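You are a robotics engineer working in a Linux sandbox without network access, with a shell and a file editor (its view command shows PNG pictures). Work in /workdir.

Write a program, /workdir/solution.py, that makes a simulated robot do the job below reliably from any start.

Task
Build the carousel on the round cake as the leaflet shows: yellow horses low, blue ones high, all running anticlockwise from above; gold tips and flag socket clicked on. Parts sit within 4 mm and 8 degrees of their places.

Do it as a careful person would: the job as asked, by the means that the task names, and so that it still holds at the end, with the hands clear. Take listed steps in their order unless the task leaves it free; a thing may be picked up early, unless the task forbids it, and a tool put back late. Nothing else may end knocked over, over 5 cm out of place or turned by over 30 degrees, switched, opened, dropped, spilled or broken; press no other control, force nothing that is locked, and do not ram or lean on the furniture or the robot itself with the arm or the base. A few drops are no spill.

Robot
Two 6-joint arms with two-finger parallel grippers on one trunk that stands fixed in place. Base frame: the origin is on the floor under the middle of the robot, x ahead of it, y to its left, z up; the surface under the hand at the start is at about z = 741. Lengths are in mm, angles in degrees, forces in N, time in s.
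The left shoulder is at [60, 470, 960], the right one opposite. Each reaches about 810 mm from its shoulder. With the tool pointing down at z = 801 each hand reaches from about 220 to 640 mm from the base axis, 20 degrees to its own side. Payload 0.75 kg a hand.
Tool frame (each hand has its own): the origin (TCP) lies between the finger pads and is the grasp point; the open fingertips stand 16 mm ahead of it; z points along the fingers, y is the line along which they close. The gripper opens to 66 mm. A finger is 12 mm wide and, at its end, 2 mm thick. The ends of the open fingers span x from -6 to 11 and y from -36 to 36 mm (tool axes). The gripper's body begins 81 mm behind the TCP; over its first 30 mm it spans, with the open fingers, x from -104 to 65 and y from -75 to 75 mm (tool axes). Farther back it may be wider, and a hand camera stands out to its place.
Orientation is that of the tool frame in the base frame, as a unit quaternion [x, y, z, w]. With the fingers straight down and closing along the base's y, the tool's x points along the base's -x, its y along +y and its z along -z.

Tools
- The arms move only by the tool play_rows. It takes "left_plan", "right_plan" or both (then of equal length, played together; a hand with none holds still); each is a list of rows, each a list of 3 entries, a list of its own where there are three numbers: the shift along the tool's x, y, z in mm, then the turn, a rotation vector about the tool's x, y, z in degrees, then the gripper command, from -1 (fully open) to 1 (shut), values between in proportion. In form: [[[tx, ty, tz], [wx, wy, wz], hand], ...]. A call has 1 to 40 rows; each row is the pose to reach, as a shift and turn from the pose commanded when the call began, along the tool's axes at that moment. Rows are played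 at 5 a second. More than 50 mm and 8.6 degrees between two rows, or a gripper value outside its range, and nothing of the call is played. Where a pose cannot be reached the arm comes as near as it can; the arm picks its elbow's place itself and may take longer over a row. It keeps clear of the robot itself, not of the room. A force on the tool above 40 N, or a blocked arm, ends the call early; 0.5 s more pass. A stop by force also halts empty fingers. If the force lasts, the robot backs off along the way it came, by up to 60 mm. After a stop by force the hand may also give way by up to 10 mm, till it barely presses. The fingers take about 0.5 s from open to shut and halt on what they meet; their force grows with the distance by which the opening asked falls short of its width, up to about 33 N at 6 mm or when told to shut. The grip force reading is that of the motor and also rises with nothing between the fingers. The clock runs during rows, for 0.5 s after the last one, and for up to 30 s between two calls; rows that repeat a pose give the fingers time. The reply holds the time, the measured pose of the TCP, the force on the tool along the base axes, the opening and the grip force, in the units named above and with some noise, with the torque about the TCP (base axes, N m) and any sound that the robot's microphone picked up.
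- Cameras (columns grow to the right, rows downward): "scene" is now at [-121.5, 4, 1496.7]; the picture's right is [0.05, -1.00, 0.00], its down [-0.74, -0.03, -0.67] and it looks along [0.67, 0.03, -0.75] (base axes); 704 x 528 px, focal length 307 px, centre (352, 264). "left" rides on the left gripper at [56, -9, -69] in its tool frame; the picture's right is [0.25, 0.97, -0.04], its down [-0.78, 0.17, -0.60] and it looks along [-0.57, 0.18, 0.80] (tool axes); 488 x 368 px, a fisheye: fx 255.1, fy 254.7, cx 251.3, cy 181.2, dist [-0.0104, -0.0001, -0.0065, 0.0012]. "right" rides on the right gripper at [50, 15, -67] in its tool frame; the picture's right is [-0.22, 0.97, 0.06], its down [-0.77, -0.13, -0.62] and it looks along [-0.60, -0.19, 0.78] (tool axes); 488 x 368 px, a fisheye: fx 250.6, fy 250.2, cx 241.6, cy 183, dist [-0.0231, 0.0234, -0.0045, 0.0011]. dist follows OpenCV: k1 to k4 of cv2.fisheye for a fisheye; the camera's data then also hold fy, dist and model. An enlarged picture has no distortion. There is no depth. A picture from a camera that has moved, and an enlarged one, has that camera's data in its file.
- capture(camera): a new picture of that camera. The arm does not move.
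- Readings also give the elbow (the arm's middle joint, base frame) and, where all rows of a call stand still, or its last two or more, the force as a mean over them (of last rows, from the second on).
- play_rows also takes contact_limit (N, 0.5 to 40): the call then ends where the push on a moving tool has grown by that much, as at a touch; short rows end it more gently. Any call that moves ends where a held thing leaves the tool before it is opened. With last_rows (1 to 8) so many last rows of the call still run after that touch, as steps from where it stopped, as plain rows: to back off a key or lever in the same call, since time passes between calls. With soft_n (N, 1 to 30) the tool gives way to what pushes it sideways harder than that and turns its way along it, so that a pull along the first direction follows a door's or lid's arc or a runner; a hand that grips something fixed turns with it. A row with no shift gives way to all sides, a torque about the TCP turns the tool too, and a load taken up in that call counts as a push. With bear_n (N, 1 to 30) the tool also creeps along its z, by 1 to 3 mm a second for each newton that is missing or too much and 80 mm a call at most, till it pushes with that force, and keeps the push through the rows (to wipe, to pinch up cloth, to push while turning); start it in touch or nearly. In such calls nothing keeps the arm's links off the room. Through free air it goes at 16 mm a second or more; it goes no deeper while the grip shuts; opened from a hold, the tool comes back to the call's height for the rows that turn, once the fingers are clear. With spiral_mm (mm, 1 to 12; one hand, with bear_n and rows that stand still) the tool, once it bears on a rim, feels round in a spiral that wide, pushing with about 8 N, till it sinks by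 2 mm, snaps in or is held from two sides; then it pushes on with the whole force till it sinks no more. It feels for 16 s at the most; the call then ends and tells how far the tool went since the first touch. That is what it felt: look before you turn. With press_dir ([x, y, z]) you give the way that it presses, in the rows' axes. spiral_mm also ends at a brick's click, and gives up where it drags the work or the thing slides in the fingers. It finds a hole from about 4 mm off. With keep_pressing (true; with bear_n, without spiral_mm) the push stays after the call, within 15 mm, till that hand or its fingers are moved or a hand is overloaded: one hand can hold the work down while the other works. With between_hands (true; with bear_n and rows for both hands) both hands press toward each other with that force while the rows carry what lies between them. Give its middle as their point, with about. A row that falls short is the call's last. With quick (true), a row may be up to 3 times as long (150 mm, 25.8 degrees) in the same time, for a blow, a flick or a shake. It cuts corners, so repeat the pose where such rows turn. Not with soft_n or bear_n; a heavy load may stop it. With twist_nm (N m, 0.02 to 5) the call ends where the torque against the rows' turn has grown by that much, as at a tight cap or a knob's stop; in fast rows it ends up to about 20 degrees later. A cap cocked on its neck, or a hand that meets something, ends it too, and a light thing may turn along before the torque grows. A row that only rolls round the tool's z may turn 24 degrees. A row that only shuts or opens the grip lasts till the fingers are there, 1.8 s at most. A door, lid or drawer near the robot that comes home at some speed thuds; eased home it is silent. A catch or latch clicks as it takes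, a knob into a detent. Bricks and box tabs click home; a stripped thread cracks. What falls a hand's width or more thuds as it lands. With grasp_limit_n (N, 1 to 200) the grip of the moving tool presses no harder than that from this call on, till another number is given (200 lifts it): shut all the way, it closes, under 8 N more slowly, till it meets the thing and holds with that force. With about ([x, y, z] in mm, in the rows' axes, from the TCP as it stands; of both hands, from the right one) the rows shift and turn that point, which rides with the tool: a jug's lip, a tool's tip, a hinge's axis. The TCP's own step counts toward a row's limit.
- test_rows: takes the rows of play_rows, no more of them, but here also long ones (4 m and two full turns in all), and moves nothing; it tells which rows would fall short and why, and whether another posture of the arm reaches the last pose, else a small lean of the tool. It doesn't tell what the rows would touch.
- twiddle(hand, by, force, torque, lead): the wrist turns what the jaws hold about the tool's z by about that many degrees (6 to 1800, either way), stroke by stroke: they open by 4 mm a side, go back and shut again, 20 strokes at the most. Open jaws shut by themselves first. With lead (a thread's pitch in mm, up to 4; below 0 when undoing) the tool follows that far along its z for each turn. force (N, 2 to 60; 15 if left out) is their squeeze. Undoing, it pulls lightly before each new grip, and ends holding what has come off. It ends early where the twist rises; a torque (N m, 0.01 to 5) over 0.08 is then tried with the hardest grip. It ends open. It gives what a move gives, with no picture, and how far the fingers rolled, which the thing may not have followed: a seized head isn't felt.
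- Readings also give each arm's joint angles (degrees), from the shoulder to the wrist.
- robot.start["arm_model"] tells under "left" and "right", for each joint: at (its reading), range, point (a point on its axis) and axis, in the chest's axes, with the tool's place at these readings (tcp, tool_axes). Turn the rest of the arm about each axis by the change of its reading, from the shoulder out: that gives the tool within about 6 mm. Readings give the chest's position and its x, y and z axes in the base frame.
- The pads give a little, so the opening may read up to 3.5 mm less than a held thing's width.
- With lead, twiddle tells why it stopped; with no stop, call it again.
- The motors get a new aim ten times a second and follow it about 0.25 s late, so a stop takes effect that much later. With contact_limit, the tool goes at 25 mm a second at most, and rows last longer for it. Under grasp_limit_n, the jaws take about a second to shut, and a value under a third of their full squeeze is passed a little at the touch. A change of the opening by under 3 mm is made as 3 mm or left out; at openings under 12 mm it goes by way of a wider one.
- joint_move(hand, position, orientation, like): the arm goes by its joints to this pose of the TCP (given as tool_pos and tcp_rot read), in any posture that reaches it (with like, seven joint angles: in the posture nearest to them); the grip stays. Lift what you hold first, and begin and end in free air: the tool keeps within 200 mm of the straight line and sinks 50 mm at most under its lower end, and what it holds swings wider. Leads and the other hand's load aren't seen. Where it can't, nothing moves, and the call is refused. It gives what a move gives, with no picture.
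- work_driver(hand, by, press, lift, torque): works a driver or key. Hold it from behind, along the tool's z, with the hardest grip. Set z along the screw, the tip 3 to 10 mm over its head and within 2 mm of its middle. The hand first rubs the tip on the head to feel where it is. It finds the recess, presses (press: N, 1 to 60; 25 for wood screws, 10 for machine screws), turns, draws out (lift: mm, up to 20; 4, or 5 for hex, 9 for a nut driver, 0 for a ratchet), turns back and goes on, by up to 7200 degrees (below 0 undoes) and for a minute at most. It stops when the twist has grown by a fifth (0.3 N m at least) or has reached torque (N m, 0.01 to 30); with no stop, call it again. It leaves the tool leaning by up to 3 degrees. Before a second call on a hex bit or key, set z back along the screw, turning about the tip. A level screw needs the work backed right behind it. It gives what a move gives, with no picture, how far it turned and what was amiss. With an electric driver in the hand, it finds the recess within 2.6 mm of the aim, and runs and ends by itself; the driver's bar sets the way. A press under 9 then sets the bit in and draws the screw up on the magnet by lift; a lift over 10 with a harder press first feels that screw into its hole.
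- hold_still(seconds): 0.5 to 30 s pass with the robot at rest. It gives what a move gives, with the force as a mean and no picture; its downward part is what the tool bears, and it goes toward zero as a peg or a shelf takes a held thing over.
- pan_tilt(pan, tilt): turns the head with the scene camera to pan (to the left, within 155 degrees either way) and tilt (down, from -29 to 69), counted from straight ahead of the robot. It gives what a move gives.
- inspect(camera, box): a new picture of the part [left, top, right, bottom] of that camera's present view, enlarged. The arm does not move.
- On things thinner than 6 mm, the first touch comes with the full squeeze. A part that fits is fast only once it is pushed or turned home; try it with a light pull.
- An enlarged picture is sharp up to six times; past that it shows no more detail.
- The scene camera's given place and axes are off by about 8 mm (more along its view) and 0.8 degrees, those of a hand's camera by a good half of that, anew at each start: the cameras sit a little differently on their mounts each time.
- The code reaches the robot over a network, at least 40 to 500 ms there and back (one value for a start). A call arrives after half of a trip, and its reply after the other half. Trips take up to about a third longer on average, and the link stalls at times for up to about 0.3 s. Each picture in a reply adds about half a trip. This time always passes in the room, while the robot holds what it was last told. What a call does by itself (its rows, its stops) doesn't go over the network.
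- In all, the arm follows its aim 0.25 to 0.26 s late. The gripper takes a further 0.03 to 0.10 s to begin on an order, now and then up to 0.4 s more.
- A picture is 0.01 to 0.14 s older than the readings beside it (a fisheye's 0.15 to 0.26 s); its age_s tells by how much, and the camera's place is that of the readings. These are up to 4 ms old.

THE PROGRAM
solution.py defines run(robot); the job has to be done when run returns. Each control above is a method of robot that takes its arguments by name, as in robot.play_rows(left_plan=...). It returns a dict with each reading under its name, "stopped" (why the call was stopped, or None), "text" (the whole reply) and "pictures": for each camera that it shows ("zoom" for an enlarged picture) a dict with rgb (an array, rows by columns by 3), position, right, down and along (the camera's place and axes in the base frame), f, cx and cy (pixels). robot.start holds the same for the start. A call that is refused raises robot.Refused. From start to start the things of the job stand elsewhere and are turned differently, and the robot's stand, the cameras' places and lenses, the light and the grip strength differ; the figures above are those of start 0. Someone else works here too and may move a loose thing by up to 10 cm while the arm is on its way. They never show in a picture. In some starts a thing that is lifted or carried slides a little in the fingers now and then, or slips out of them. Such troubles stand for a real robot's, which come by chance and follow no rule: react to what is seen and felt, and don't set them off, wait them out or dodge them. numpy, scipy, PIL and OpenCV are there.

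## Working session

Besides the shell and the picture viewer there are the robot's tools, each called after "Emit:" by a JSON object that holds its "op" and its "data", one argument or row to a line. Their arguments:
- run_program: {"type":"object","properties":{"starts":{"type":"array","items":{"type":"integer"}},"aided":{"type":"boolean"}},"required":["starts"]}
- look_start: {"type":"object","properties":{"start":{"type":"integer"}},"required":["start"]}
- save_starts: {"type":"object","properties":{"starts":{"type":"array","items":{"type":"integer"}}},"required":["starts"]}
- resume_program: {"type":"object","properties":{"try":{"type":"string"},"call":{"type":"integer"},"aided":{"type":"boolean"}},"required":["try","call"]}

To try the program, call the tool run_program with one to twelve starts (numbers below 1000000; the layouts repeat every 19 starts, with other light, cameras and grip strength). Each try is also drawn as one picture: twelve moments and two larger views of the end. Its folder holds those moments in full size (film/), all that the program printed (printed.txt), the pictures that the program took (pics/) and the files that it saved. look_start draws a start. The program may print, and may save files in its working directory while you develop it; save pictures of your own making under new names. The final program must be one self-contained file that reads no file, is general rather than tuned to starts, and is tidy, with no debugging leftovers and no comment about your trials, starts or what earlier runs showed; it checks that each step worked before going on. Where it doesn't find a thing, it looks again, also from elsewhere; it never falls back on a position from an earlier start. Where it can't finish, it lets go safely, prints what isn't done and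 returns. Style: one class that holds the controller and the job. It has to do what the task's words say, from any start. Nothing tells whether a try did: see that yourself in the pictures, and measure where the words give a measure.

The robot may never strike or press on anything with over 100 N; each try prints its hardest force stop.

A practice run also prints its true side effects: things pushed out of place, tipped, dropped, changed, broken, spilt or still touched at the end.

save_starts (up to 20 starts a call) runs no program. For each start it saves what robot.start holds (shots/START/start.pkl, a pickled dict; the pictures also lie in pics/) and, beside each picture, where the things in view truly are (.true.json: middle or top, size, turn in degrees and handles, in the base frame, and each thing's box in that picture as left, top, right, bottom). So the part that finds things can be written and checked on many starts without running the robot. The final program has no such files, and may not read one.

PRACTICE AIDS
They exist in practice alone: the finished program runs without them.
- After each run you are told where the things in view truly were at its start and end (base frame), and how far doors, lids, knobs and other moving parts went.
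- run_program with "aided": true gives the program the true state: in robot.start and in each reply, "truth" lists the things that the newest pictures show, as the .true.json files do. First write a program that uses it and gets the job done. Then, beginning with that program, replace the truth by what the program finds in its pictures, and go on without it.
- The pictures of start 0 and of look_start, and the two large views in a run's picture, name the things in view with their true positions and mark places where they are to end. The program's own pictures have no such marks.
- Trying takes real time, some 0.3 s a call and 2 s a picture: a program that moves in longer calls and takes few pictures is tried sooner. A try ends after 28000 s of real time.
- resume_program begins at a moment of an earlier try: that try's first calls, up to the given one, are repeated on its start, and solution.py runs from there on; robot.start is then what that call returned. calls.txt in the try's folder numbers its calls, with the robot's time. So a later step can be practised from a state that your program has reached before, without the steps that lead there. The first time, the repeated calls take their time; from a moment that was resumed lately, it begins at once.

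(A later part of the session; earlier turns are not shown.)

View /workdir/tmp/a.png

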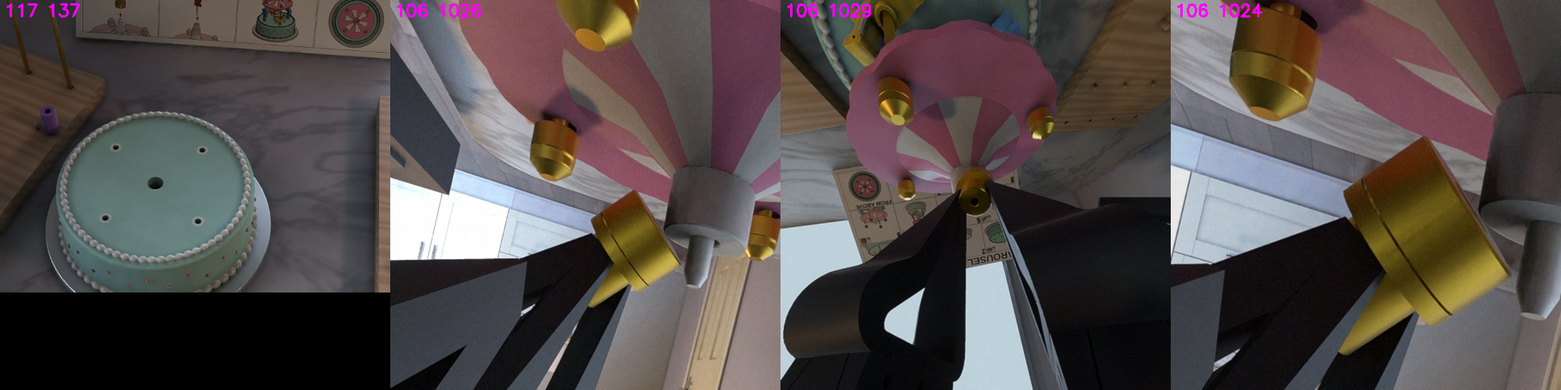

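```bash
cd /workdir; wc -l src/*.py dev/dbg.py; cat src/o_survey.py
```

```text
   165 src/a_geom.py
   138 src/b_pics.py
   107 src/c_shapes.py
   213 src/d_fit.py
    56 src/e_room.py
    48 src/f_holds.py
   275 src/m_ctl.py
   104 src/n_travel.py
   232 src/o_survey.py
   179 src/p_plan.py
   386 src/q_work.py
     3 src/z_run.py
   121 dev/dbg.py
  2027 total
    # ------------------------------------------------------------ finding the loose parts

    def new_part(self, kind, T, mouth=None):
        """A loose part; mouth is that of the hole which it stands in."""
        return Record(kind=kind, pieces=self.shapes[kind], T=T, mouth=mouth, seated=False, askew=False)

    def middle(self, part):
        return apply(part.T, self.middles[part.kind])

    def points_of(self, part):
        return apply(part.T, self.skins[part.kind])

    def lose(self, part):
        self.parts = without(self.parts, part)
        self.lost.append(part)

    def looseness(self, part, slack=1):
        """How a part may be off: it has play in its seat, it leans in its hole or on something, or it is shifted on its floor."""
        yaw = 1.5 if part.kind == "canopy" else 0 if is_upright(part.T) and is_round(part.kind) else 12 if part.kind == "flag" else 6
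        if part.seated:
            pivot = shift(*part.T[:2, 3], max(part.T[2, 3], self.cake.T[2, 3] - 15))
            return freedom([part], pivot, (0.8, 0.8, 2 * slack), (1.5, 1.5, yaw * slack))
        if part.mouth is not None:
            return freedom([part], part.mouth, (1.2, 1.2, 0.4), (2.5, 2.5, yaw))
        if part.askew:
            return freedom([part], shift(*self.middle(part)), 2, slack * 100 / self.height(part.kind))
        return freedom([part], shift(*self.middle(part)), (1.5 * slack, 1.5 * slack, 0.2), (0, 0, yaw * slack))

    def map_ground(self):
        """Maps the floors that parts can rest on, and the ground: all fixed things that the hands keep off."""
        discs = [Record(T=part.T, pieces=part.pieces[:1]) for part in self.parts if part.kind == "canopy" and part.seated]
        self.floor = height_map([*self.boards, self.cake, *discs], self.table)
        self.levels = [self.top_of(thing)[2] for thing in (*discs, self.cake, self.boards[0])]
        backdrop = height_map([Record(T=shift(*self.cake.T[:2, 3], self.table), pieces=BACKDROP_SHAPE)], 0)
        backdrop[cv2.dilate(height_map(self.boards, 0), np.ones((41, 41))) > 0] = 0
        fixed = [Record(T=np.eye(4), pieces=STAND_SHAPE + SIDES_SHAPE), *self.boards, self.cake]
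        self.ground = height_map(fixed, np.maximum(backdrop, self.table))

    def floor_behind(self, view, pixel):
        """The height of the floor under a thing that is seen at this pixel; None if that is out of bounds."""
        for level in self.levels + [self.table]:
            cell = tuple(cells_of(on_level(view, pixel, level + 10)))
            if self.floor[cell] > level - 3:
                return level if self.ground[cell] < level + 20 else None

    def find_boards(self):
        """Finds the two wooden boards and enters them, with their pegs, in the map of the ground."""
        level = self.table + BOARD_HEIGHT * self.scale
        wide = make_view(self.robot.capture(camera="scene")["pictures"]["scene"], self.scene_camera, self.balance["scene"])
        boards, pegs = [], []
        for side, peg_places in zip((1, -1), BOARD_PEGS):
            places = patch(400, 4) + [470, self.cake.T[1, 3] + 320 * side, level]
            tones = sample(wide.tones, project(wide, places))
            wood = np.maximum(share_of("wood", tones), share_of("pink", tones))
            guesses = []
            for yaw in range(-48, 50, 3):
                beyond = (abs(apply(turn("z", -yaw), patch(210, 4))[..., :2]) - BOARD_SHAPE[0].points[:, :2].max(0) * self.scale).max(2)
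                response = cv2.filter2D(wood, -1, np.float32(beyond < 0) * 2 - (beyond < 20))[45:-45, 45:-45]
                guesses.append((response.max(), yaw, places[45:-45, 45:-45].reshape(-1, 3)[response.argmax()]))
            _, yaw, place = max(guesses, key=lambda guess: guess[0])
            board = Record(T=shift(*place) @ turn("z", yaw), pieces=resized(BOARD_SHAPE, self.scale))
            view = self.shoot(None, apply(board.T, board.pieces[0].points), 30)
            traces, _ = fit_outlines([(view, board)], [freedom([board], board.T, (8, 8, 0.1), (0, 0, 2.5))], [self.cake, *self.parts])
            require(traces[0].quality > 0.4, "a board with parts was not found")
            boards.append(board)
            pegs += [Record(T=board.T @ shift(x * self.scale, y * self.scale), pieces=[lathe("wood", (2.3, 0), (2.3, height))])
                     for x, y, height in peg_places]
        self.boards, self.pegs = boards, pegs
        self.map_ground()

    def holes(self):
        """For every hole in the boards, the kind of part that it is for and the pose of its mouth."""
        return [(kind, board.T @ shift(x * self.scale, y * self.scale))
                for board, holes in zip(self.boards, BOARD_HOLES) for kind, x, y in holes]

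    def rests(self, kind, lying, yaw_step):
        """The ways in which a part may rest on a floor at height zero."""
        if kind in (("canopy",) if lying else ("pole", "column", "flag")):
            return []
        falls = [turn("x", angle) for angle in ([0] if not lying else [90] if is_round(kind) else [90, -90])]
        falls += [turn("y", angle) for angle in HORSE_TUMBLES if lying and "horse" in kind]
        turns = [turn("z", yaw) @ fall for yaw in range(0, 1 if is_round(kind) and not lying else 360, yaw_step) for fall in falls]
        return [shift(z=-apply(T, self.skins[kind])[:, 2].min()) @ T for T in turns]

    def turn_canopy(self, view, canopy):
        """Turns the canopy's model so that its four holes lie on the dark spots, and its x axis on a white stripe."""
        def tones_at(radius, z, angles):
            return sample(view.tones, project(view, apply(canopy.T, circle(radius, z, angles) * self.scale)))

        brightness = np.median(tones_at(POLE_CIRCLE, CANOPY_DISC, np.arange(360).reshape(4, 90))[..., 2], 0)
        yaw = np.argmin(ndimage.uniform_filter1d(brightness, 7, mode="wrap"))
        pinkness = share_of("pink", tones_at(36, 13.0, yaw + np.arange(0, 360, 30).reshape(6, 2))).mean(0)
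        canopy.T = canopy.T @ turn("z", yaw + 90 * np.argmin(pinkness))

    def spot_in_hole(self, view, kind, mouth):
        best = None
        for yaw in range(0, 1 if is_round(kind) else 360, 45):
            part = self.new_part(kind, mouth @ shift(z=-BOARD_HOLE_DEPTH * self.scale) @ turn("z", yaw), mouth)
            self.bear_out(view, part, 1)
            if part.quality > (best.quality if best else 0.55):
                best = part
        return best

    def guesses(self, view, kind, lying):
        """Rough poses for a kind of part, one for each blot of its colour that no known part explains."""
        colour = next((piece.colour for piece in self.shapes[kind] if piece.colour in HUES), "pink")
        share = np.float32(np.max([share_of(c, view.tones) for c in {colour, NEIGHBOUR_HUES.get(colour, colour)}], 0))
        if HUES[colour][0] < -45:
            wood = np.minimum(cv2.medianBlur(np.uint8(share * 255), 101) / np.float32(255), 0.55)
            share = np.clip((share - wood) / (1 - wood), 0, 1)
        for known in self.parts:
            share *= 1 - cv2.dilate(silhouette(view, known, lambda piece: 1), np.ones((3, 3), np.uint8))
        if kind == "column":
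            stripe_gap = 16 * view.f / norm(view.T[:3, 3] - on_level(view, view.centre, self.table))
            share = cv2.morphologyEx(share, cv2.MORPH_CLOSE, np.ones([int(stripe_gap) | 1] * 2))
        _, _, stats, centres = cv2.connectedComponentsWithStats(np.uint8(cv2.blur(share, (5, 5)) > 0.4))
        rests = self.rests(kind, lying, 4 if kind in ("pole", "column") else 10)
        for (*_, width, height, area), centre in sorted(zip(stats[1:], centres[1:]), key=lambda blot: -blot[0][4])[:10]:
            floor = self.floor_behind(view, centre)
            if area < 40 or floor is None or not rests:
                continue
            options = []
            for rest in rests:
                offset = apply(rest, self.middles[kind])
                part = self.new_part(kind, shift(*on_level(view, centre, floor + offset[2]) - offset) @ rest)
                part.likeness, moved = best_overlay(view, share, part, colour, int(max(width, height) / 2) + 4)
                part.T = shift(*on_level(view, centre + moved, floor + offset[2]) - offset) @ rest
                options.append(part)
            # The colour does not always tell how a part is turned.
            bar = max(0.4, max(part.likeness for part in options) - 0.1)
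            for _ in range(3):
                part = max(options, key=lambda option: option.likeness, default=None)
                if part and part.likeness > bar:
                    options = [option for option in options if norm(difference(option.T, part.T)[3:]) > 60]
                    yield part

    def doubts(self, part):
        """How often a part was looked for in vain at this place; an empty hole in the wood may deceive too."""
        in_vain = sum(lost.kind == part.kind and norm(self.middle(lost) - self.middle(part)) < 6 for lost in self.lost)
        return in_vain + any(norm((mouth - part.T)[:2, 3]) < 9 for _, mouth in self.holes())

    def bear_out(self, view, part, slack):
        for _ in range(1 + (part.kind == "canopy" or part.askew)):
            if part.kind == "canopy":
                self.turn_canopy(view, part)
            part.quality = fit_outlines([(view, part)], [self.looseness(part, slack)], [self.cake, *self.boards, *self.parts])[0][0].quality

    def spot(self, view, kind, also_lying):
        """The guesses whose outlines are borne out, each with its merit."""
        guesses = [part for lying in range(1 + also_lying) for part in self.guesses(view, kind, lying)]
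        for part in guesses:
            part.merit = part.likeness + 0.05 * is_upright(part.T) - 0.12 * self.doubts(part)
            if kind in LOOKALIKES:
                hue = np.median(bearing(view.tones[silhouette(view, part, lambda piece: 1) > 0].T))
                part.merit -= np.interp(hue, *LOOKALIKES[kind])
        guesses = sorted(guesses, key=lambda part: -part.merit)[:(self.missing(kind) + 3) * (1 + 2 * also_lying)]
        for part in list(guesses):
            self.bear_out(view, part, 1)
            if also_lying and 0.4 < part.quality < 0.85:
                tilted = Record(**{**vars(part), "askew": True})
                self.bear_out(view, tilted, 3)
                guesses += [tilted] * int(tilted.quality > max(part.quality + 0.12, 0.75))
        for part in guesses:
            part.merit += part.quality / 2 - 0.05 * part.askew
        return [part for part in guesses if part.quality > 0.55]

    def adopt(self, candidates, most_doubts):
        """Takes the best candidates for the parts that are missing."""
        for part in sorted(candidates, key=lambda candidate: -candidate.merit):
            is_new = all(norm(self.middle(part) - self.middle(known)) > 14 for known in self.parts)
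            if is_new and self.missing(part.kind) and self.doubts(part) <= most_doubts:
                self.parts.append(part)

    def follow_cake(self):
        """Looks whether the cake has been shifted; what stands on it and the seats go along."""
        view = self.shoot(None, self.cake.T[:3, 3] + 20 * UP, 150)
        points, pixels = find_marks(view, self.cake.T, self.scale)
        require(len(points) >= 5, "the cake is not where it was")

        def moved(step):
            return nudged(self.cake.T, np.r_[step[:2], 0, 0, 0, step[2]])

        step = least_squares(lambda s: 3 * (project(view, apply(moved(s), points * self.scale)) - pixels).ravel(), np.zeros(3), loss="soft_l1").x
        motion = moved(step) @ inv(self.cake.T)
        riders = [seat.part for seat in self.seats if seat.part] + [seat.guide.part for seat in self.seats[:5]]
        for thing in [self.cake, *self.seats, *riders]:
            thing.T = motion @ thing.T
        self.map_ground()

    def missing(self, kind):
        return KIT[kind] - sum(part.kind == kind for part in self.parts)

    def loose(self, kind):
        return [part for part in self.parts if part.kind == kind and not part.seated]

    def survey(self):
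        """Checks that the loose parts are where they were, and looks on the boards for those that are missing."""
        views = [self.shoot(None, apply(board.T, np.r_[board.pieces[0].points, [(110, 0, 130)]]), 20) for board in self.boards]
        for part in [part for part in self.parts if not part.seated]:
            points = self.points_of(part)
            view = next((view for view in views if in_picture(view, project(view, points)).all()), None) or self.shoot(None, points, 60)
            trace = fit_outlines([(view, part)], [self.looseness(part)], [self.cake, *self.boards, *self.parts])[0][0]
            if trace.quality < 0.45 and trace.count >= 12:
                self.lose(part)
        for kind, mouth in self.holes():
            if self.missing(kind) and all(norm((part.T - mouth)[:2, 3]) > 8 for part in self.parts):
                self.parts += filter(None, [self.spot_in_hole(views[kind != "pole"], kind, mouth)])
        for kind in filter(self.missing, [*KIT, *KIT]):
            strayed = any(part.kind == kind for part in self.lost)
            self.adopt([part for view in views for part in self.spot(view, kind, strayed) if part.merit > 1 or not strayed], 0)

    def search(self, kind):
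        """Looks for missing parts all over the table: with the head and then, if none is at hand, with the hands."""
        middle = np.r_[self.cake.T[:2, 3], self.table + 30]
        last = next((np.r_[part.T[:2, 3], middle[2]] for part in self.lost[::-1] if part.kind == kind), middle)
        places = sorted((middle + (x, y, 0) for x, y in product((-90, 90), range(-500, 501, 200))), key=lambda place: norm(place - last))
        candidates = [part for place in [last, *places] for part in self.spot(self.shoot(None, place, 150), kind, True)]
        self.adopt(candidates, 1)
        if not self.loose(kind):
            self.find_boards()
            self.survey()
        for place in places:
            arm = self.arms[int(place[1] < 0)]
            post = None if self.loose(kind) else self.lookout(arm, place, 100, (), 56)
            if post is not None:
                self.open_to(arm, 66)
                self.travel(arm, post)
                seen = self.spot(self.shoot(arm, place, 140), kind, True)
                self.adopt([part for part in seen if norm(self.middle(part) - place) < 170], 1)
                self.clear_hands()
        if not self.loose(kind):
            self.adopt(candidates, np.inf)
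```

```bash
cd /workdir; cat src/b_pics.py; cat src/m_ctl.py
```

```text
# ---------------------------------------------------------------- pictures

def tones_of(rgb):
    """Log red/green, log blue/green and log brightness: the first two hardly change with the shade."""
    log = np.log(rgb)
    return np.stack([log[..., 0] - log[..., 1], log[..., 2] - log[..., 1], np.log(rgb.mean(-1))], -1)


def make_view(picture, T, balance=1.0):
    """A pinhole picture, white-balanced, with the pose T of its camera."""
    rgb = (cv2.GaussianBlur(np.asarray(picture["rgb"], np.float32), (0, 0), 0.7) + 4) * np.float32(balance)
    return Record(rgb=rgb, tones=tones_of(rgb), T=T, f=picture["f"], size=np.array(rgb.shape[1::-1]),
                  centre=np.array([picture["cx"], picture["cy"]]) - 0.5)


def camera_pose(picture):
    axes = np.column_stack([picture["right"], picture["down"], picture["along"]])
    return pose(Rotation.from_matrix(axes).as_matrix(), picture["position"])


def project(view, points, T=None):
    X = apply(inv(view.T if T is None else T), points)
    return view.centre + view.f * X[..., :2] / np.maximum(X[..., 2:], 1)


def on_level(view, pixels, z):
    """The points at height z that lie behind these pixels."""
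    xy = (np.asarray(pixels, float) - view.centre) / view.f
    rays = np.concatenate([xy, np.ones_like(xy[..., :1])], -1) @ view.T[:3, :3].T
    return view.T[:3, 3] + rays * (z - view.T[2, 3]) / np.minimum(rays[..., 2:], -1e-3)


def in_picture(view, pixels, border=0):
    return np.all((pixels > border) & (pixels < view.size - 1 - border), -1)


def sample(image, pixels):
    return cv2.remap(image, np.asarray(pixels, np.float32), None, cv2.INTER_LINEAR, borderMode=cv2.BORDER_REPLICATE)


def patch(reach, step):
    """A square grid of points in the x-y plane."""
    a = np.arange(-round(reach / step), round(reach / step) + 1) * step
    return np.dstack([*np.meshgrid(a, a), np.zeros((len(a), len(a)))])


def band_mean(image, inner, outer, step):
    """For every grid point, the mean over the ring between two radii around it."""
    r = norm(patch(outer + step, step), axis=2)
    kernel = np.clip((outer - r) / step + 0.5, 0, 1) * np.clip((r - inner) / step + 0.5, 0, 1)
    return cv2.filter2D(image, -1, (kernel / kernel.sum()).astype(np.float32))


def crest(values, index):
    """Where the parabola through a peak and its two neighbours has its top, counted from the peak."""
    a, b, c = (np.take_along_axis(values, np.expand_dims(index + k, -1), -1)[..., 0] for k in (-1, 0, 1))
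    return np.clip(0.5 * (c - a) / np.maximum(2 * b - a - c, 1e-9), -0.5, 0.5)


# ---------------------------------------------------------------- the cake (origin: middle of its top)

CAKE_HEIGHT, BOARD_HEIGHT, POLE_CIRCLE, CANOPY_DISC = 70.5, 24.4, 62.0, 5.7
RINGS = circle(POLE_CIRCLE, 0.0, np.arange(4) * 90)
DOTS = circle(97.8, np.tile([-21, -34.4], 16), np.arange(32) * 11.25)


def ring_response(tones, step):
    """How much each grid point looks like a white ring on mint, or like the hole in it, which shows even in glare."""
    shade = np.clip(tones[..., 2] - band_mean(tones[..., 2], 5, 10, step), -0.25, -0.1)
    return (band_mean(tones[..., 0], 4.4, 6.3, step) - band_mean(tones[..., 0], 6.9, 8.8, step)
            + 0.4 * (band_mean(shade, 3.3, 5, step) - band_mean(shade, 1.5, 3.1, step)))


def find_rings(view, cake, scale):
    """The pixels of the four ringed holes, in the order of RINGS, from a rough pose of the cake."""
    grid = patch(170, 1)
    pixels = project(view, apply(cake, grid * scale))
    tones = sample(view.tones, pixels)
    dark = band_mean(tones[..., 2], 4.4, 8, 1) - band_mean(tones[..., 2], -1, 2.5, 1)
    around = band_mean(tones[..., 0], 8, 16, 1)
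    mint = np.clip((np.median(around) - around) / (np.median(around) - np.percentile(around, 5)), 0.5, 1)
    rings = np.minimum(ring_response(tones, 1) + 0.02, 0.2 * dark) * mint * in_picture(view, pixels)
    rows, columns = np.nonzero((rings == ndimage.maximum_filter(rings, 15)) & (rings > 0.02))
    strongest = np.argsort(-rings[rows, columns])[:40]
    spots, strengths = grid[rows, columns][strongest] @ [1, 1j, 0], rings[rows, columns][strongest]
    corners, best = None, 0
    for a, b in product(spots, spots):
        if 74 < abs(b - a) < 102:
            square = np.array([a, b, b + 1j * (b - a), a + 1j * (b - a)])
            gaps = abs(square[:, None] - spots)
            merits = strengths * (1 - (gaps / 20) ** 2)
            if gaps.min(1).max() < 14 and merits.max(1).sum() > best:
                best = merits.max(1).sum()
                corners = np.roll(merits.argmax(1), -np.argmax((square - square.mean()).real))
    return None if corners is None else pixels[rows, columns][strongest[corners]]


def find_marks(view, cake, scale):
    """The rings and pink dots that lie near where the cake's pose puts them: their model points and pixels."""
    step = 0.4
    grid = patch(14, step)
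    near = norm(grid, axis=2) < 4.5
    eye = apply(inv(cake), view.T[:3, 3]) / scale
    facing = np.sum(unit(eye - DOTS) * unit(DOTS * [1, 1, 0]), 1) > 0.3
    points, pixels = [], []
    for point in np.r_[RINGS, DOTS[facing]]:
        plane = np.eye(4) if point[2] == 0 else frame(eye - point, UP)
        T = cake @ shift(*point * scale) @ plane
        tones = sample(view.tones, project(view, apply(T, grid * scale)))
        response = ring_response(tones, step) if point[2] == 0 else (
            band_mean(tones[..., 0], -1, 2, step) - band_mean(tones[..., 0], 2.4, 4, step)) / 2
        row, column = np.unravel_index(np.argmax(response * near), near.shape)
        spot = grid[row, column] + step * np.array([crest(response[row], column), crest(response[:, column], row), 0])
        pixel = project(view, apply(T, spot * scale))
        if response[row, column] > 0.04 and norm(spot) < 4 and in_picture(view, pixel, 8):
            points.append(point)
            pixels.append(pixel)
    return np.reshape(points, (-1, 3)), np.reshape(pixels, (-1, 2))


def sight_cake(view, cake, scale):
    """The cake's marks in a picture whose camera pose is only roughly known, and the pose that they imply."""
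    points, pixels = RINGS, find_rings(view, cake, scale)
    if pixels is None:
        return None

    def misfit(step):
        return (project(view, apply(nudged(cake, step), points * scale)) - pixels).ravel()

    step = np.zeros(6)
    for again in (True, True, False):
        step = least_squares(lambda s: np.r_[misfit(s) * 3, s[3:5] / 4], step, loss="soft_l1").x
        if again:
            points, pixels = find_marks(view, nudged(cake, step), scale)
    good = norm(misfit(step).reshape(-1, 2), axis=1) < 0.7
    return Record(view=view, points=points[good], pixels=pixels[good], cake=nudged(cake, step)) if good.sum() >= 7 else None


class Carousel:
    """The controller of both arms, and the job."""

    def __init__(self, robot):
        self.robot = robot
        self.arms = [Record(hand=hand, flaws=np.zeros(len(FLAW_SPREAD)), trim=np.zeros(6), friction=0.9 * FRICTION,
                            bias=np.zeros(6), grip=-1.0, held=None, grasp=None, hold=None) for hand in HANDS]
        self.lenses = dict(robot.start["pictures"])
        self.balance = dict.fromkeys(self.lenses, 1.0)
        self.scale, self.clicked, self.setbacks, self.last_hold = 1.02, False, 0, Record(cost=0)
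        self.parts, self.lost, self.seats = [], [], []
        self.take_readings(robot.start)
        for arm in self.arms:
            arm.mount = inv(arm.T) @ camera_pose(self.lenses[arm.hand])

    # ------------------------------------------------------------ moving

    def take_readings(self, reply):
        """Notes where the arms are; the joint angles are sharpened with the reading of the tool's pose."""
        self.reply = reply
        self.clicked |= any(sound in str(reply.get("heard")) for sound in ("snap", "click"))
        weights = np.repeat([1 / 0.3, 1 / 0.07], 3)
        for arm in self.arms:
            q = np.delete(reply[f"{arm.hand}_joint angles"], 2) * JOINT_SIGN[arm.hand]
            T = pose(Rotation.from_quat(reply[f"{arm.hand}_tcp_rot"]).as_matrix(), reply[f"{arm.hand}_tool_pos"])
            J = jacobian(arm.hand, q) * weights[:, None]
            arm.q = q + np.linalg.solve(J.T @ J + np.eye(6) / 0.035 ** 2, J.T @ (weights * difference(T, tool_pose(arm.hand, q))))
            arm.T = nudged(true_pose(arm.hand, arm.q, arm.flaws), arm.bias)
            arm.opening = reply[f"{arm.hand}_grip_width"]
            if arm.held:
                arm.held.T = arm.T @ arm.grasp

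    @staticmethod
    def reading_for(arm, T):
        """The joint readings at which the tool truly has the pose T."""
        q = joints_for(arm.hand, T) - arm.flaws[:6]
        for _ in range(3):
            J = jacobian(arm.hand, q)
            q = q + np.linalg.solve(J.T @ J + 0.002 * np.eye(6), J.T @ difference(T, true_pose(arm.hand, q, arm.flaws)))
        return q

    def play(self, arm, commands, **options):
        """Plays joint commands as rows, dividing the long ones."""
        path = [arm.command]
        for command in commands:
            lengths = [(jacobian(arm.hand, q) @ (command - path[-1])).reshape(2, 3) for q in np.linspace(path[-1], command, 5)]
            path.extend(np.linspace(path[-1], command, int((norm(lengths, axis=2) / [36, 6.5]).max()) + 2)[1:])
        for first in range(1, len(path), 40):
            batch = path[first:first + 40]
            back = inv(tool_pose(arm.hand, arm.command))
            steps = [difference(back @ tool_pose(arm.hand, q), np.eye(4)) for q in batch]
            rows = [[step[:3].tolist(), step[3:].tolist(), arm.grip] for step in steps]
            self.take_readings(self.robot.play_rows(**{f"{arm.hand}_plan": rows}, **options))
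            arm.command = arm.q if self.reply["stopped"] else batch[-1]
            if arm.held and (arm.opening < arm.least_opening or "left the tool" in str(self.reply["stopped"])):
                part, arm.held = arm.held, None
                self.lose(part)
                self.open_to(arm, arm.hold.width + 10)
                raise RuntimeError(f"the {part.kind} slipped out of the fingers")
            require(not self.reply["stopped"], self.reply["stopped"])

    @staticmethod
    def command_for(arm, q, direction):
        """The command that brings the joints to q against their sag and their friction."""
        return q - sag(arm.hand, q) + arm.trim + arm.friction * direction

    def glide(self, arm, postures):
        """Runs through the postures without stopping."""
        commands = [self.command_for(arm, goal, np.clip((goal - q) / 0.1, -1, 1)) for q, goal in zip([arm.q, *postures], postures)]
        self.play(arm, commands + 2 * commands[-1:])

    def step(self, arm, T, learn=True, stride=6.0):
        """A straight move to the pose T. What is left over teaches the controller the joints' sag and friction."""
        way = difference(T, arm.T)
        count = max(2, int(max(norm(way[:3]) / stride, norm(way[3:]) / 3)) + 1)
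        postures = [arm.q] + [self.reading_for(arm, nudged(nudged(arm.T, way * k / count), -arm.bias)) for k in range(1, count + 1)]
        commands = []
        for k, q in enumerate(postures[1:]):
            direction = np.clip((q - postures[max(k - 5, 0)]) / [0.05, 0.08, 0.14, 0.14, 0.14, 0.2], -1, 1)
            commands.append(self.command_for(arm, q, direction))
        self.play(arm, commands + 2 * commands[-1:])
        if learn:
            short = np.clip(postures[-1] - arm.q, -0.5, 0.5)
            arm.trim = np.clip(arm.trim + 0.2 * short, -0.6, 0.6)
            arm.friction = np.clip(arm.friction + 0.08 * short * direction, 0.5 * FRICTION, 1.5 * FRICTION)

    def press(self, arm):
        """Pushes straight down, harder and harder until something clicks, and lets up again."""
        start, J, across = arm.q, jacobian(arm.hand, arm.q)[:3], np.zeros(2)
        for force in range(6, 34, 3):
            drift = J[:2] @ (arm.q - start)
            if self.clicked or norm(drift) > 8 or norm(self.reply[f"{arm.hand}_contact_force"]) > 35:
                break
            across = np.clip(across - 0.8 * drift, -5, 5)
            command = start - sag(arm.hand, start) + np.degrees([*across, -force] @ J) / 1000 / STIFFNESS
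            self.play(arm, [(arm.command + command) / 2] + [command] * 3)
        self.play(arm, np.linspace(arm.command, arm.q - sag(arm.hand, arm.q), 5))

    def park(self, arm):
        T = tool_pose(arm.hand, PARKED)
        self.take_readings(self.robot.joint_move(
            hand=arm.hand, position=T[:3, 3].tolist(), orientation=Rotation.from_matrix(T[:3, :3]).as_quat().tolist(),
            like=np.insert(PARKED * JOINT_SIGN[arm.hand], 2, 0).tolist()))
        arm.command = PARKED

    def open_to(self, arm, opening, **options):
        before, arm.grip = arm.grip, float(np.clip(1 - opening / 33, -1, 1))
        if arm.grip != before:
            self.play(arm, [arm.command] * 4, **options)

    # ------------------------------------------------------------ cameras

    def camera(self, arm):
        return arm.T @ arm.mount if arm else self.scene_camera

    def shoot(self, arm, points, border):
        """An enlarged view of the points and so many mm around them, by an arm's camera or (None) the head's."""
        name, T = arm.hand if arm else "scene", self.camera(arm)
        lens = self.lenses[name]
        X = apply(inv(T), np.reshape(points, (-1, 3)))
        off_axis = np.arctan2(norm(X[:, :2], axis=1), X[:, 2])
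        X, off_axis = X[off_axis < 1], off_axis[off_axis < 1]
        if len(X) == 0:
            return None
        pixels = [lens["cx"], lens["cy"]] + lens["f"] * unit(X[:, :2]) * (off_axis if arm else np.tan(off_axis))[:, None]
        pad = lens["f"] * border / norm(X, axis=1, keepdims=True)
        size, aspect = np.array(lens["rgb"].shape[1::-1]), np.array([1, 1] if arm else [4 / 3, 1])
        low, high = np.clip([(pixels - pad).min(0), (pixels + pad).max(0)], 0, size)
        half = aspect * np.clip(((high - low) / aspect).max(), size[0] / aspect[0] / 6, size[1] - 2) / 2
        middle = np.clip((low + high) / 2, half + 0.5, size - half - 0.5)
        picture = self.robot.inspect(camera=name, box=np.r_[middle - half, middle + half].tolist())["pictures"]["zoom"]
        return make_view(picture, T, self.balance[name])

    def observe(self, eyes, bodies, freedoms, points, border):
        """Fits the bodies to new pictures of the points, and learns from them where the hands are.

        Gives the quality of each body's outline in each picture."""
        views = [self.shoot(eye, points, border) for eye in eyes]
        hands = [self.hand_body(arm) for arm in self.arms]
        freedoms = freedoms + [freedom([view], view.T, 0.3, 0) for eye, view in zip(eyes, views) if view and not eye]
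        for arm, hand in zip(self.arms, hands):
            riders = [arm.held] + [view for eye, view in zip(eyes, views) if eye is arm]
            freedoms.append(freedom([hand, *filter(None, riders)], arm.T, 1.0, 0.25))
        pairs = [(view, body) for body in bodies for view in views if view]
        traces, _ = fit_outlines(pairs, freedoms, [self.cake, *self.boards, *self.pegs, *self.parts, *hands])
        for arm, hand in zip(self.arms, hands):
            arm.T, arm.bias = hand.T, difference(hand.T, true_pose(arm.hand, arm.q, arm.flaws))
            if arm.held:
                arm.grasp = inv(arm.T) @ arm.held.T
        qualities = iter(trace.quality for trace in traces)
        return np.array([[next(qualities) if view else 0.0 for view in views] for _ in bodies])

    @staticmethod
    def looking(arm, target, azimuth, dip, distance, roll=0):
        """The tool pose from which the hand's camera sees the target clear of the fingers."""
        along = circle(np.cos(np.radians(dip)), -np.sin(np.radians(dip)), azimuth)
        axes = frame(along, -UP) @ turn("z", roll) @ frame([-0.35, 0, 0.94], [1, 0, 0]).T
        return shift(*target - distance * along) @ axes @ shift(*-arm.mount[:3, 3])

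    # ------------------------------------------------------------ calibration

    def search_cake(self):
        """Tries the greenest spots on the table until one shows the cake's holes."""
        wide = make_view(self.robot.capture(camera="scene")["pictures"]["scene"], self.scene_camera)
        places = patch(330, 6) + [520, 0, 812]
        green = -band_mean(sample(wide.tones[..., 0], project(wide, places)), -6, 95, 6)
        peaks = green == ndimage.maximum_filter(green, 21)
        for place in places[peaks][np.argsort(-green[peaks])][:4]:
            for border in (150, 190):
                sight = sight_cake(self.shoot(None, place - 10 * UP, border), shift(*place), self.scale)
                if sight:
                    return sight
        return None

    def set_balance(self, name, sight):
        """White balance from the cake's mint, where that is not overexposed."""
        near_side = bearing(apply(inv(sight.cake), sight.view.T[:3, 3])) + np.linspace(-50, 50, 60)
        mint = np.r_[circle(np.array([[30], [45], [78]]), 0.0, np.arange(0, 360, 6)), [circle(97, -46, near_side)]]
        rgb = sample(sight.view.rgb, project(sight.view, apply(sight.cake, mint * self.scale)))
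        brightest = rgb.max(2)
        tones = np.median(tones_of(rgb[brightest <= max(250, np.percentile(brightest, 10))]), 0)
        self.balance[name] = self.balance[name] * np.exp([-0.26 - tones[0], 0, -0.02 - tones[1]])

    def sight_fingers(self, arm, opening):
        self.open_to(arm, opening)
        view = self.shoot(arm, apply(arm.T, [(2, -opening / 2, 8), (2, opening / 2, 8)]), 22)
        return view, Record(T=np.eye(4), pieces=finger_shape(arm.opening))

    @staticmethod
    def find_mount(arm, pairs):
        """Fits the camera's place on the hand to the fingers: each view makes a guess, and the fingertips in all views judge it."""
        views = [view for view, _ in pairs]

        def fitted(some, start, mm):
            for view in views:
                view.T = start
            fit_outlines(some, [freedom(views, start, mm, 0.15)], [])
            traces = [trace_outline(view, fingers, [], [], False) for view, fingers in pairs]
            tips = np.concatenate([trace.weights[trace.points[:, 2] > -5] for trace in traces] + [[0]])
            return Record(mount=views[0].T, quality=tips.mean())

        guess = max((fitted([pair], arm.mount, mm) for pair, mm in product(pairs, (3, 6))), key=lambda fit: fit.quality)
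        best = fitted(pairs, guess.mount, 0.2)
        require(best.quality > 0.6, f"the {arm.hand} camera does not see the fingers")
        arm.mount = best.mount
        return best.quality

    def solve_calibration(self, sights):
        """Finds the cake's pose and size, the head camera's pose and the arms' flaws that explain all sights."""
        count = len(FLAW_SPREAD)
        spread = np.r_[50, 50, 50, 10, 0.025, 6, 6, 6, 0.6, 0.6, 0.6, FLAW_SPREAD, FLAW_SPREAD]
        rough = shift(*sights[0].cake[:3, 3]) @ turn("z", bearing(sights[0].cake[:, 0]))

        def unpack(x):
            x = x * spread
            return (nudged(rough, np.r_[x[:3], 0, 0, x[3]]), 1.02 + x[4], nudged(sights[0].view.T, x[5:11]),
                    dict(zip(HANDS, x[11:].reshape(2, count))))

        def misfit(sight, state, play=0):
            cake, scale, head, flaws = state
            arm = sight.arm
            T = true_pose(arm.hand, sight.q + play, flaws[arm.hand]) @ arm.mount if arm else head
            return (project(sight.view, apply(cake, sight.points * scale), T) - sight.pixels).ravel()

        def misfits(x):
            state = unpack(x)
            return np.concatenate([W @ misfit(sight, state) for W, sight in zip(whiteners, sights)] + [x])

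        first, whiteners = unpack(np.zeros(len(spread))), []
        for sight in sights:
            J = np.array([misfit(sight, first, play) - misfit(sight, first) for play in np.diag(JOINT_PLAY)])
            whiteners.append(inv(np.linalg.cholesky(J.T @ J + 0.13 ** 2 * np.eye(J.shape[1]))))
        self.cake.T, self.scale, self.scene_camera, flaws = unpack(
            least_squares(misfits, np.zeros(len(spread)), loss="soft_l1", f_scale=3, ftol=1e-4).x)
        for arm in self.arms:
            arm.flaws = flaws[arm.hand]
        self.take_readings(self.reply)

    def calibrate(self):
        """Looks at the cake with the head and, from many postures, with each hand."""
        for arm in self.arms:
            self.park(arm)
        for pan, tilt in ((0, 50), (6, 46), (-6, 54)):
            self.robot.pan_tilt(pan=pan, tilt=tilt)
            self.scene_camera = camera_pose(self.robot.capture(camera="scene")["pictures"]["scene"])
            sights = [self.search_cake()]
            if sights[0]:
                break
        else:
            raise RuntimeError("the cake was not found")
        sights[0].arm = None
        self.set_balance("scene", sights[0])
        self.cake = Record(T=shift(*sights[0].cake[:3, 3]) @ turn("z", bearing(sights[0].cake[:, 0])))
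        middle = self.cake.T[:3, 3]
        for arm, side in zip(self.arms, (-1, 1)):
            fingers, before = [], len(sights)
            for swing, dip, distance, roll in CALIBRATION_VIEWS:
                T = self.looking(arm, middle, bearing(middle - SHOULDER[arm.hand]) + side * swing, dip, distance, side * roll)
                q = joints_for(arm.hand, T)
                if joint_room(q) < 0:
                    continue
                self.glide(arm, [q])
                fingers.append(self.sight_fingers(arm, (20, 66, 40)[len(fingers) % 3]))
                self.open_to(arm, 66)
                sight = sight_cake(self.shoot(arm, middle - 20 * UP, 145), self.cake.T, self.scale)
                if sight:
                    sight.arm, sight.q = arm, arm.q
                    sights.append(sight)
            require(len(sights) >= before + 4, f"the {arm.hand} camera does not see the cake")
            self.find_mount(arm, fingers)
            self.set_balance(arm.hand, sights[before])
            self.glide(arm, [PARKED])
        self.solve_calibration(sights)
```

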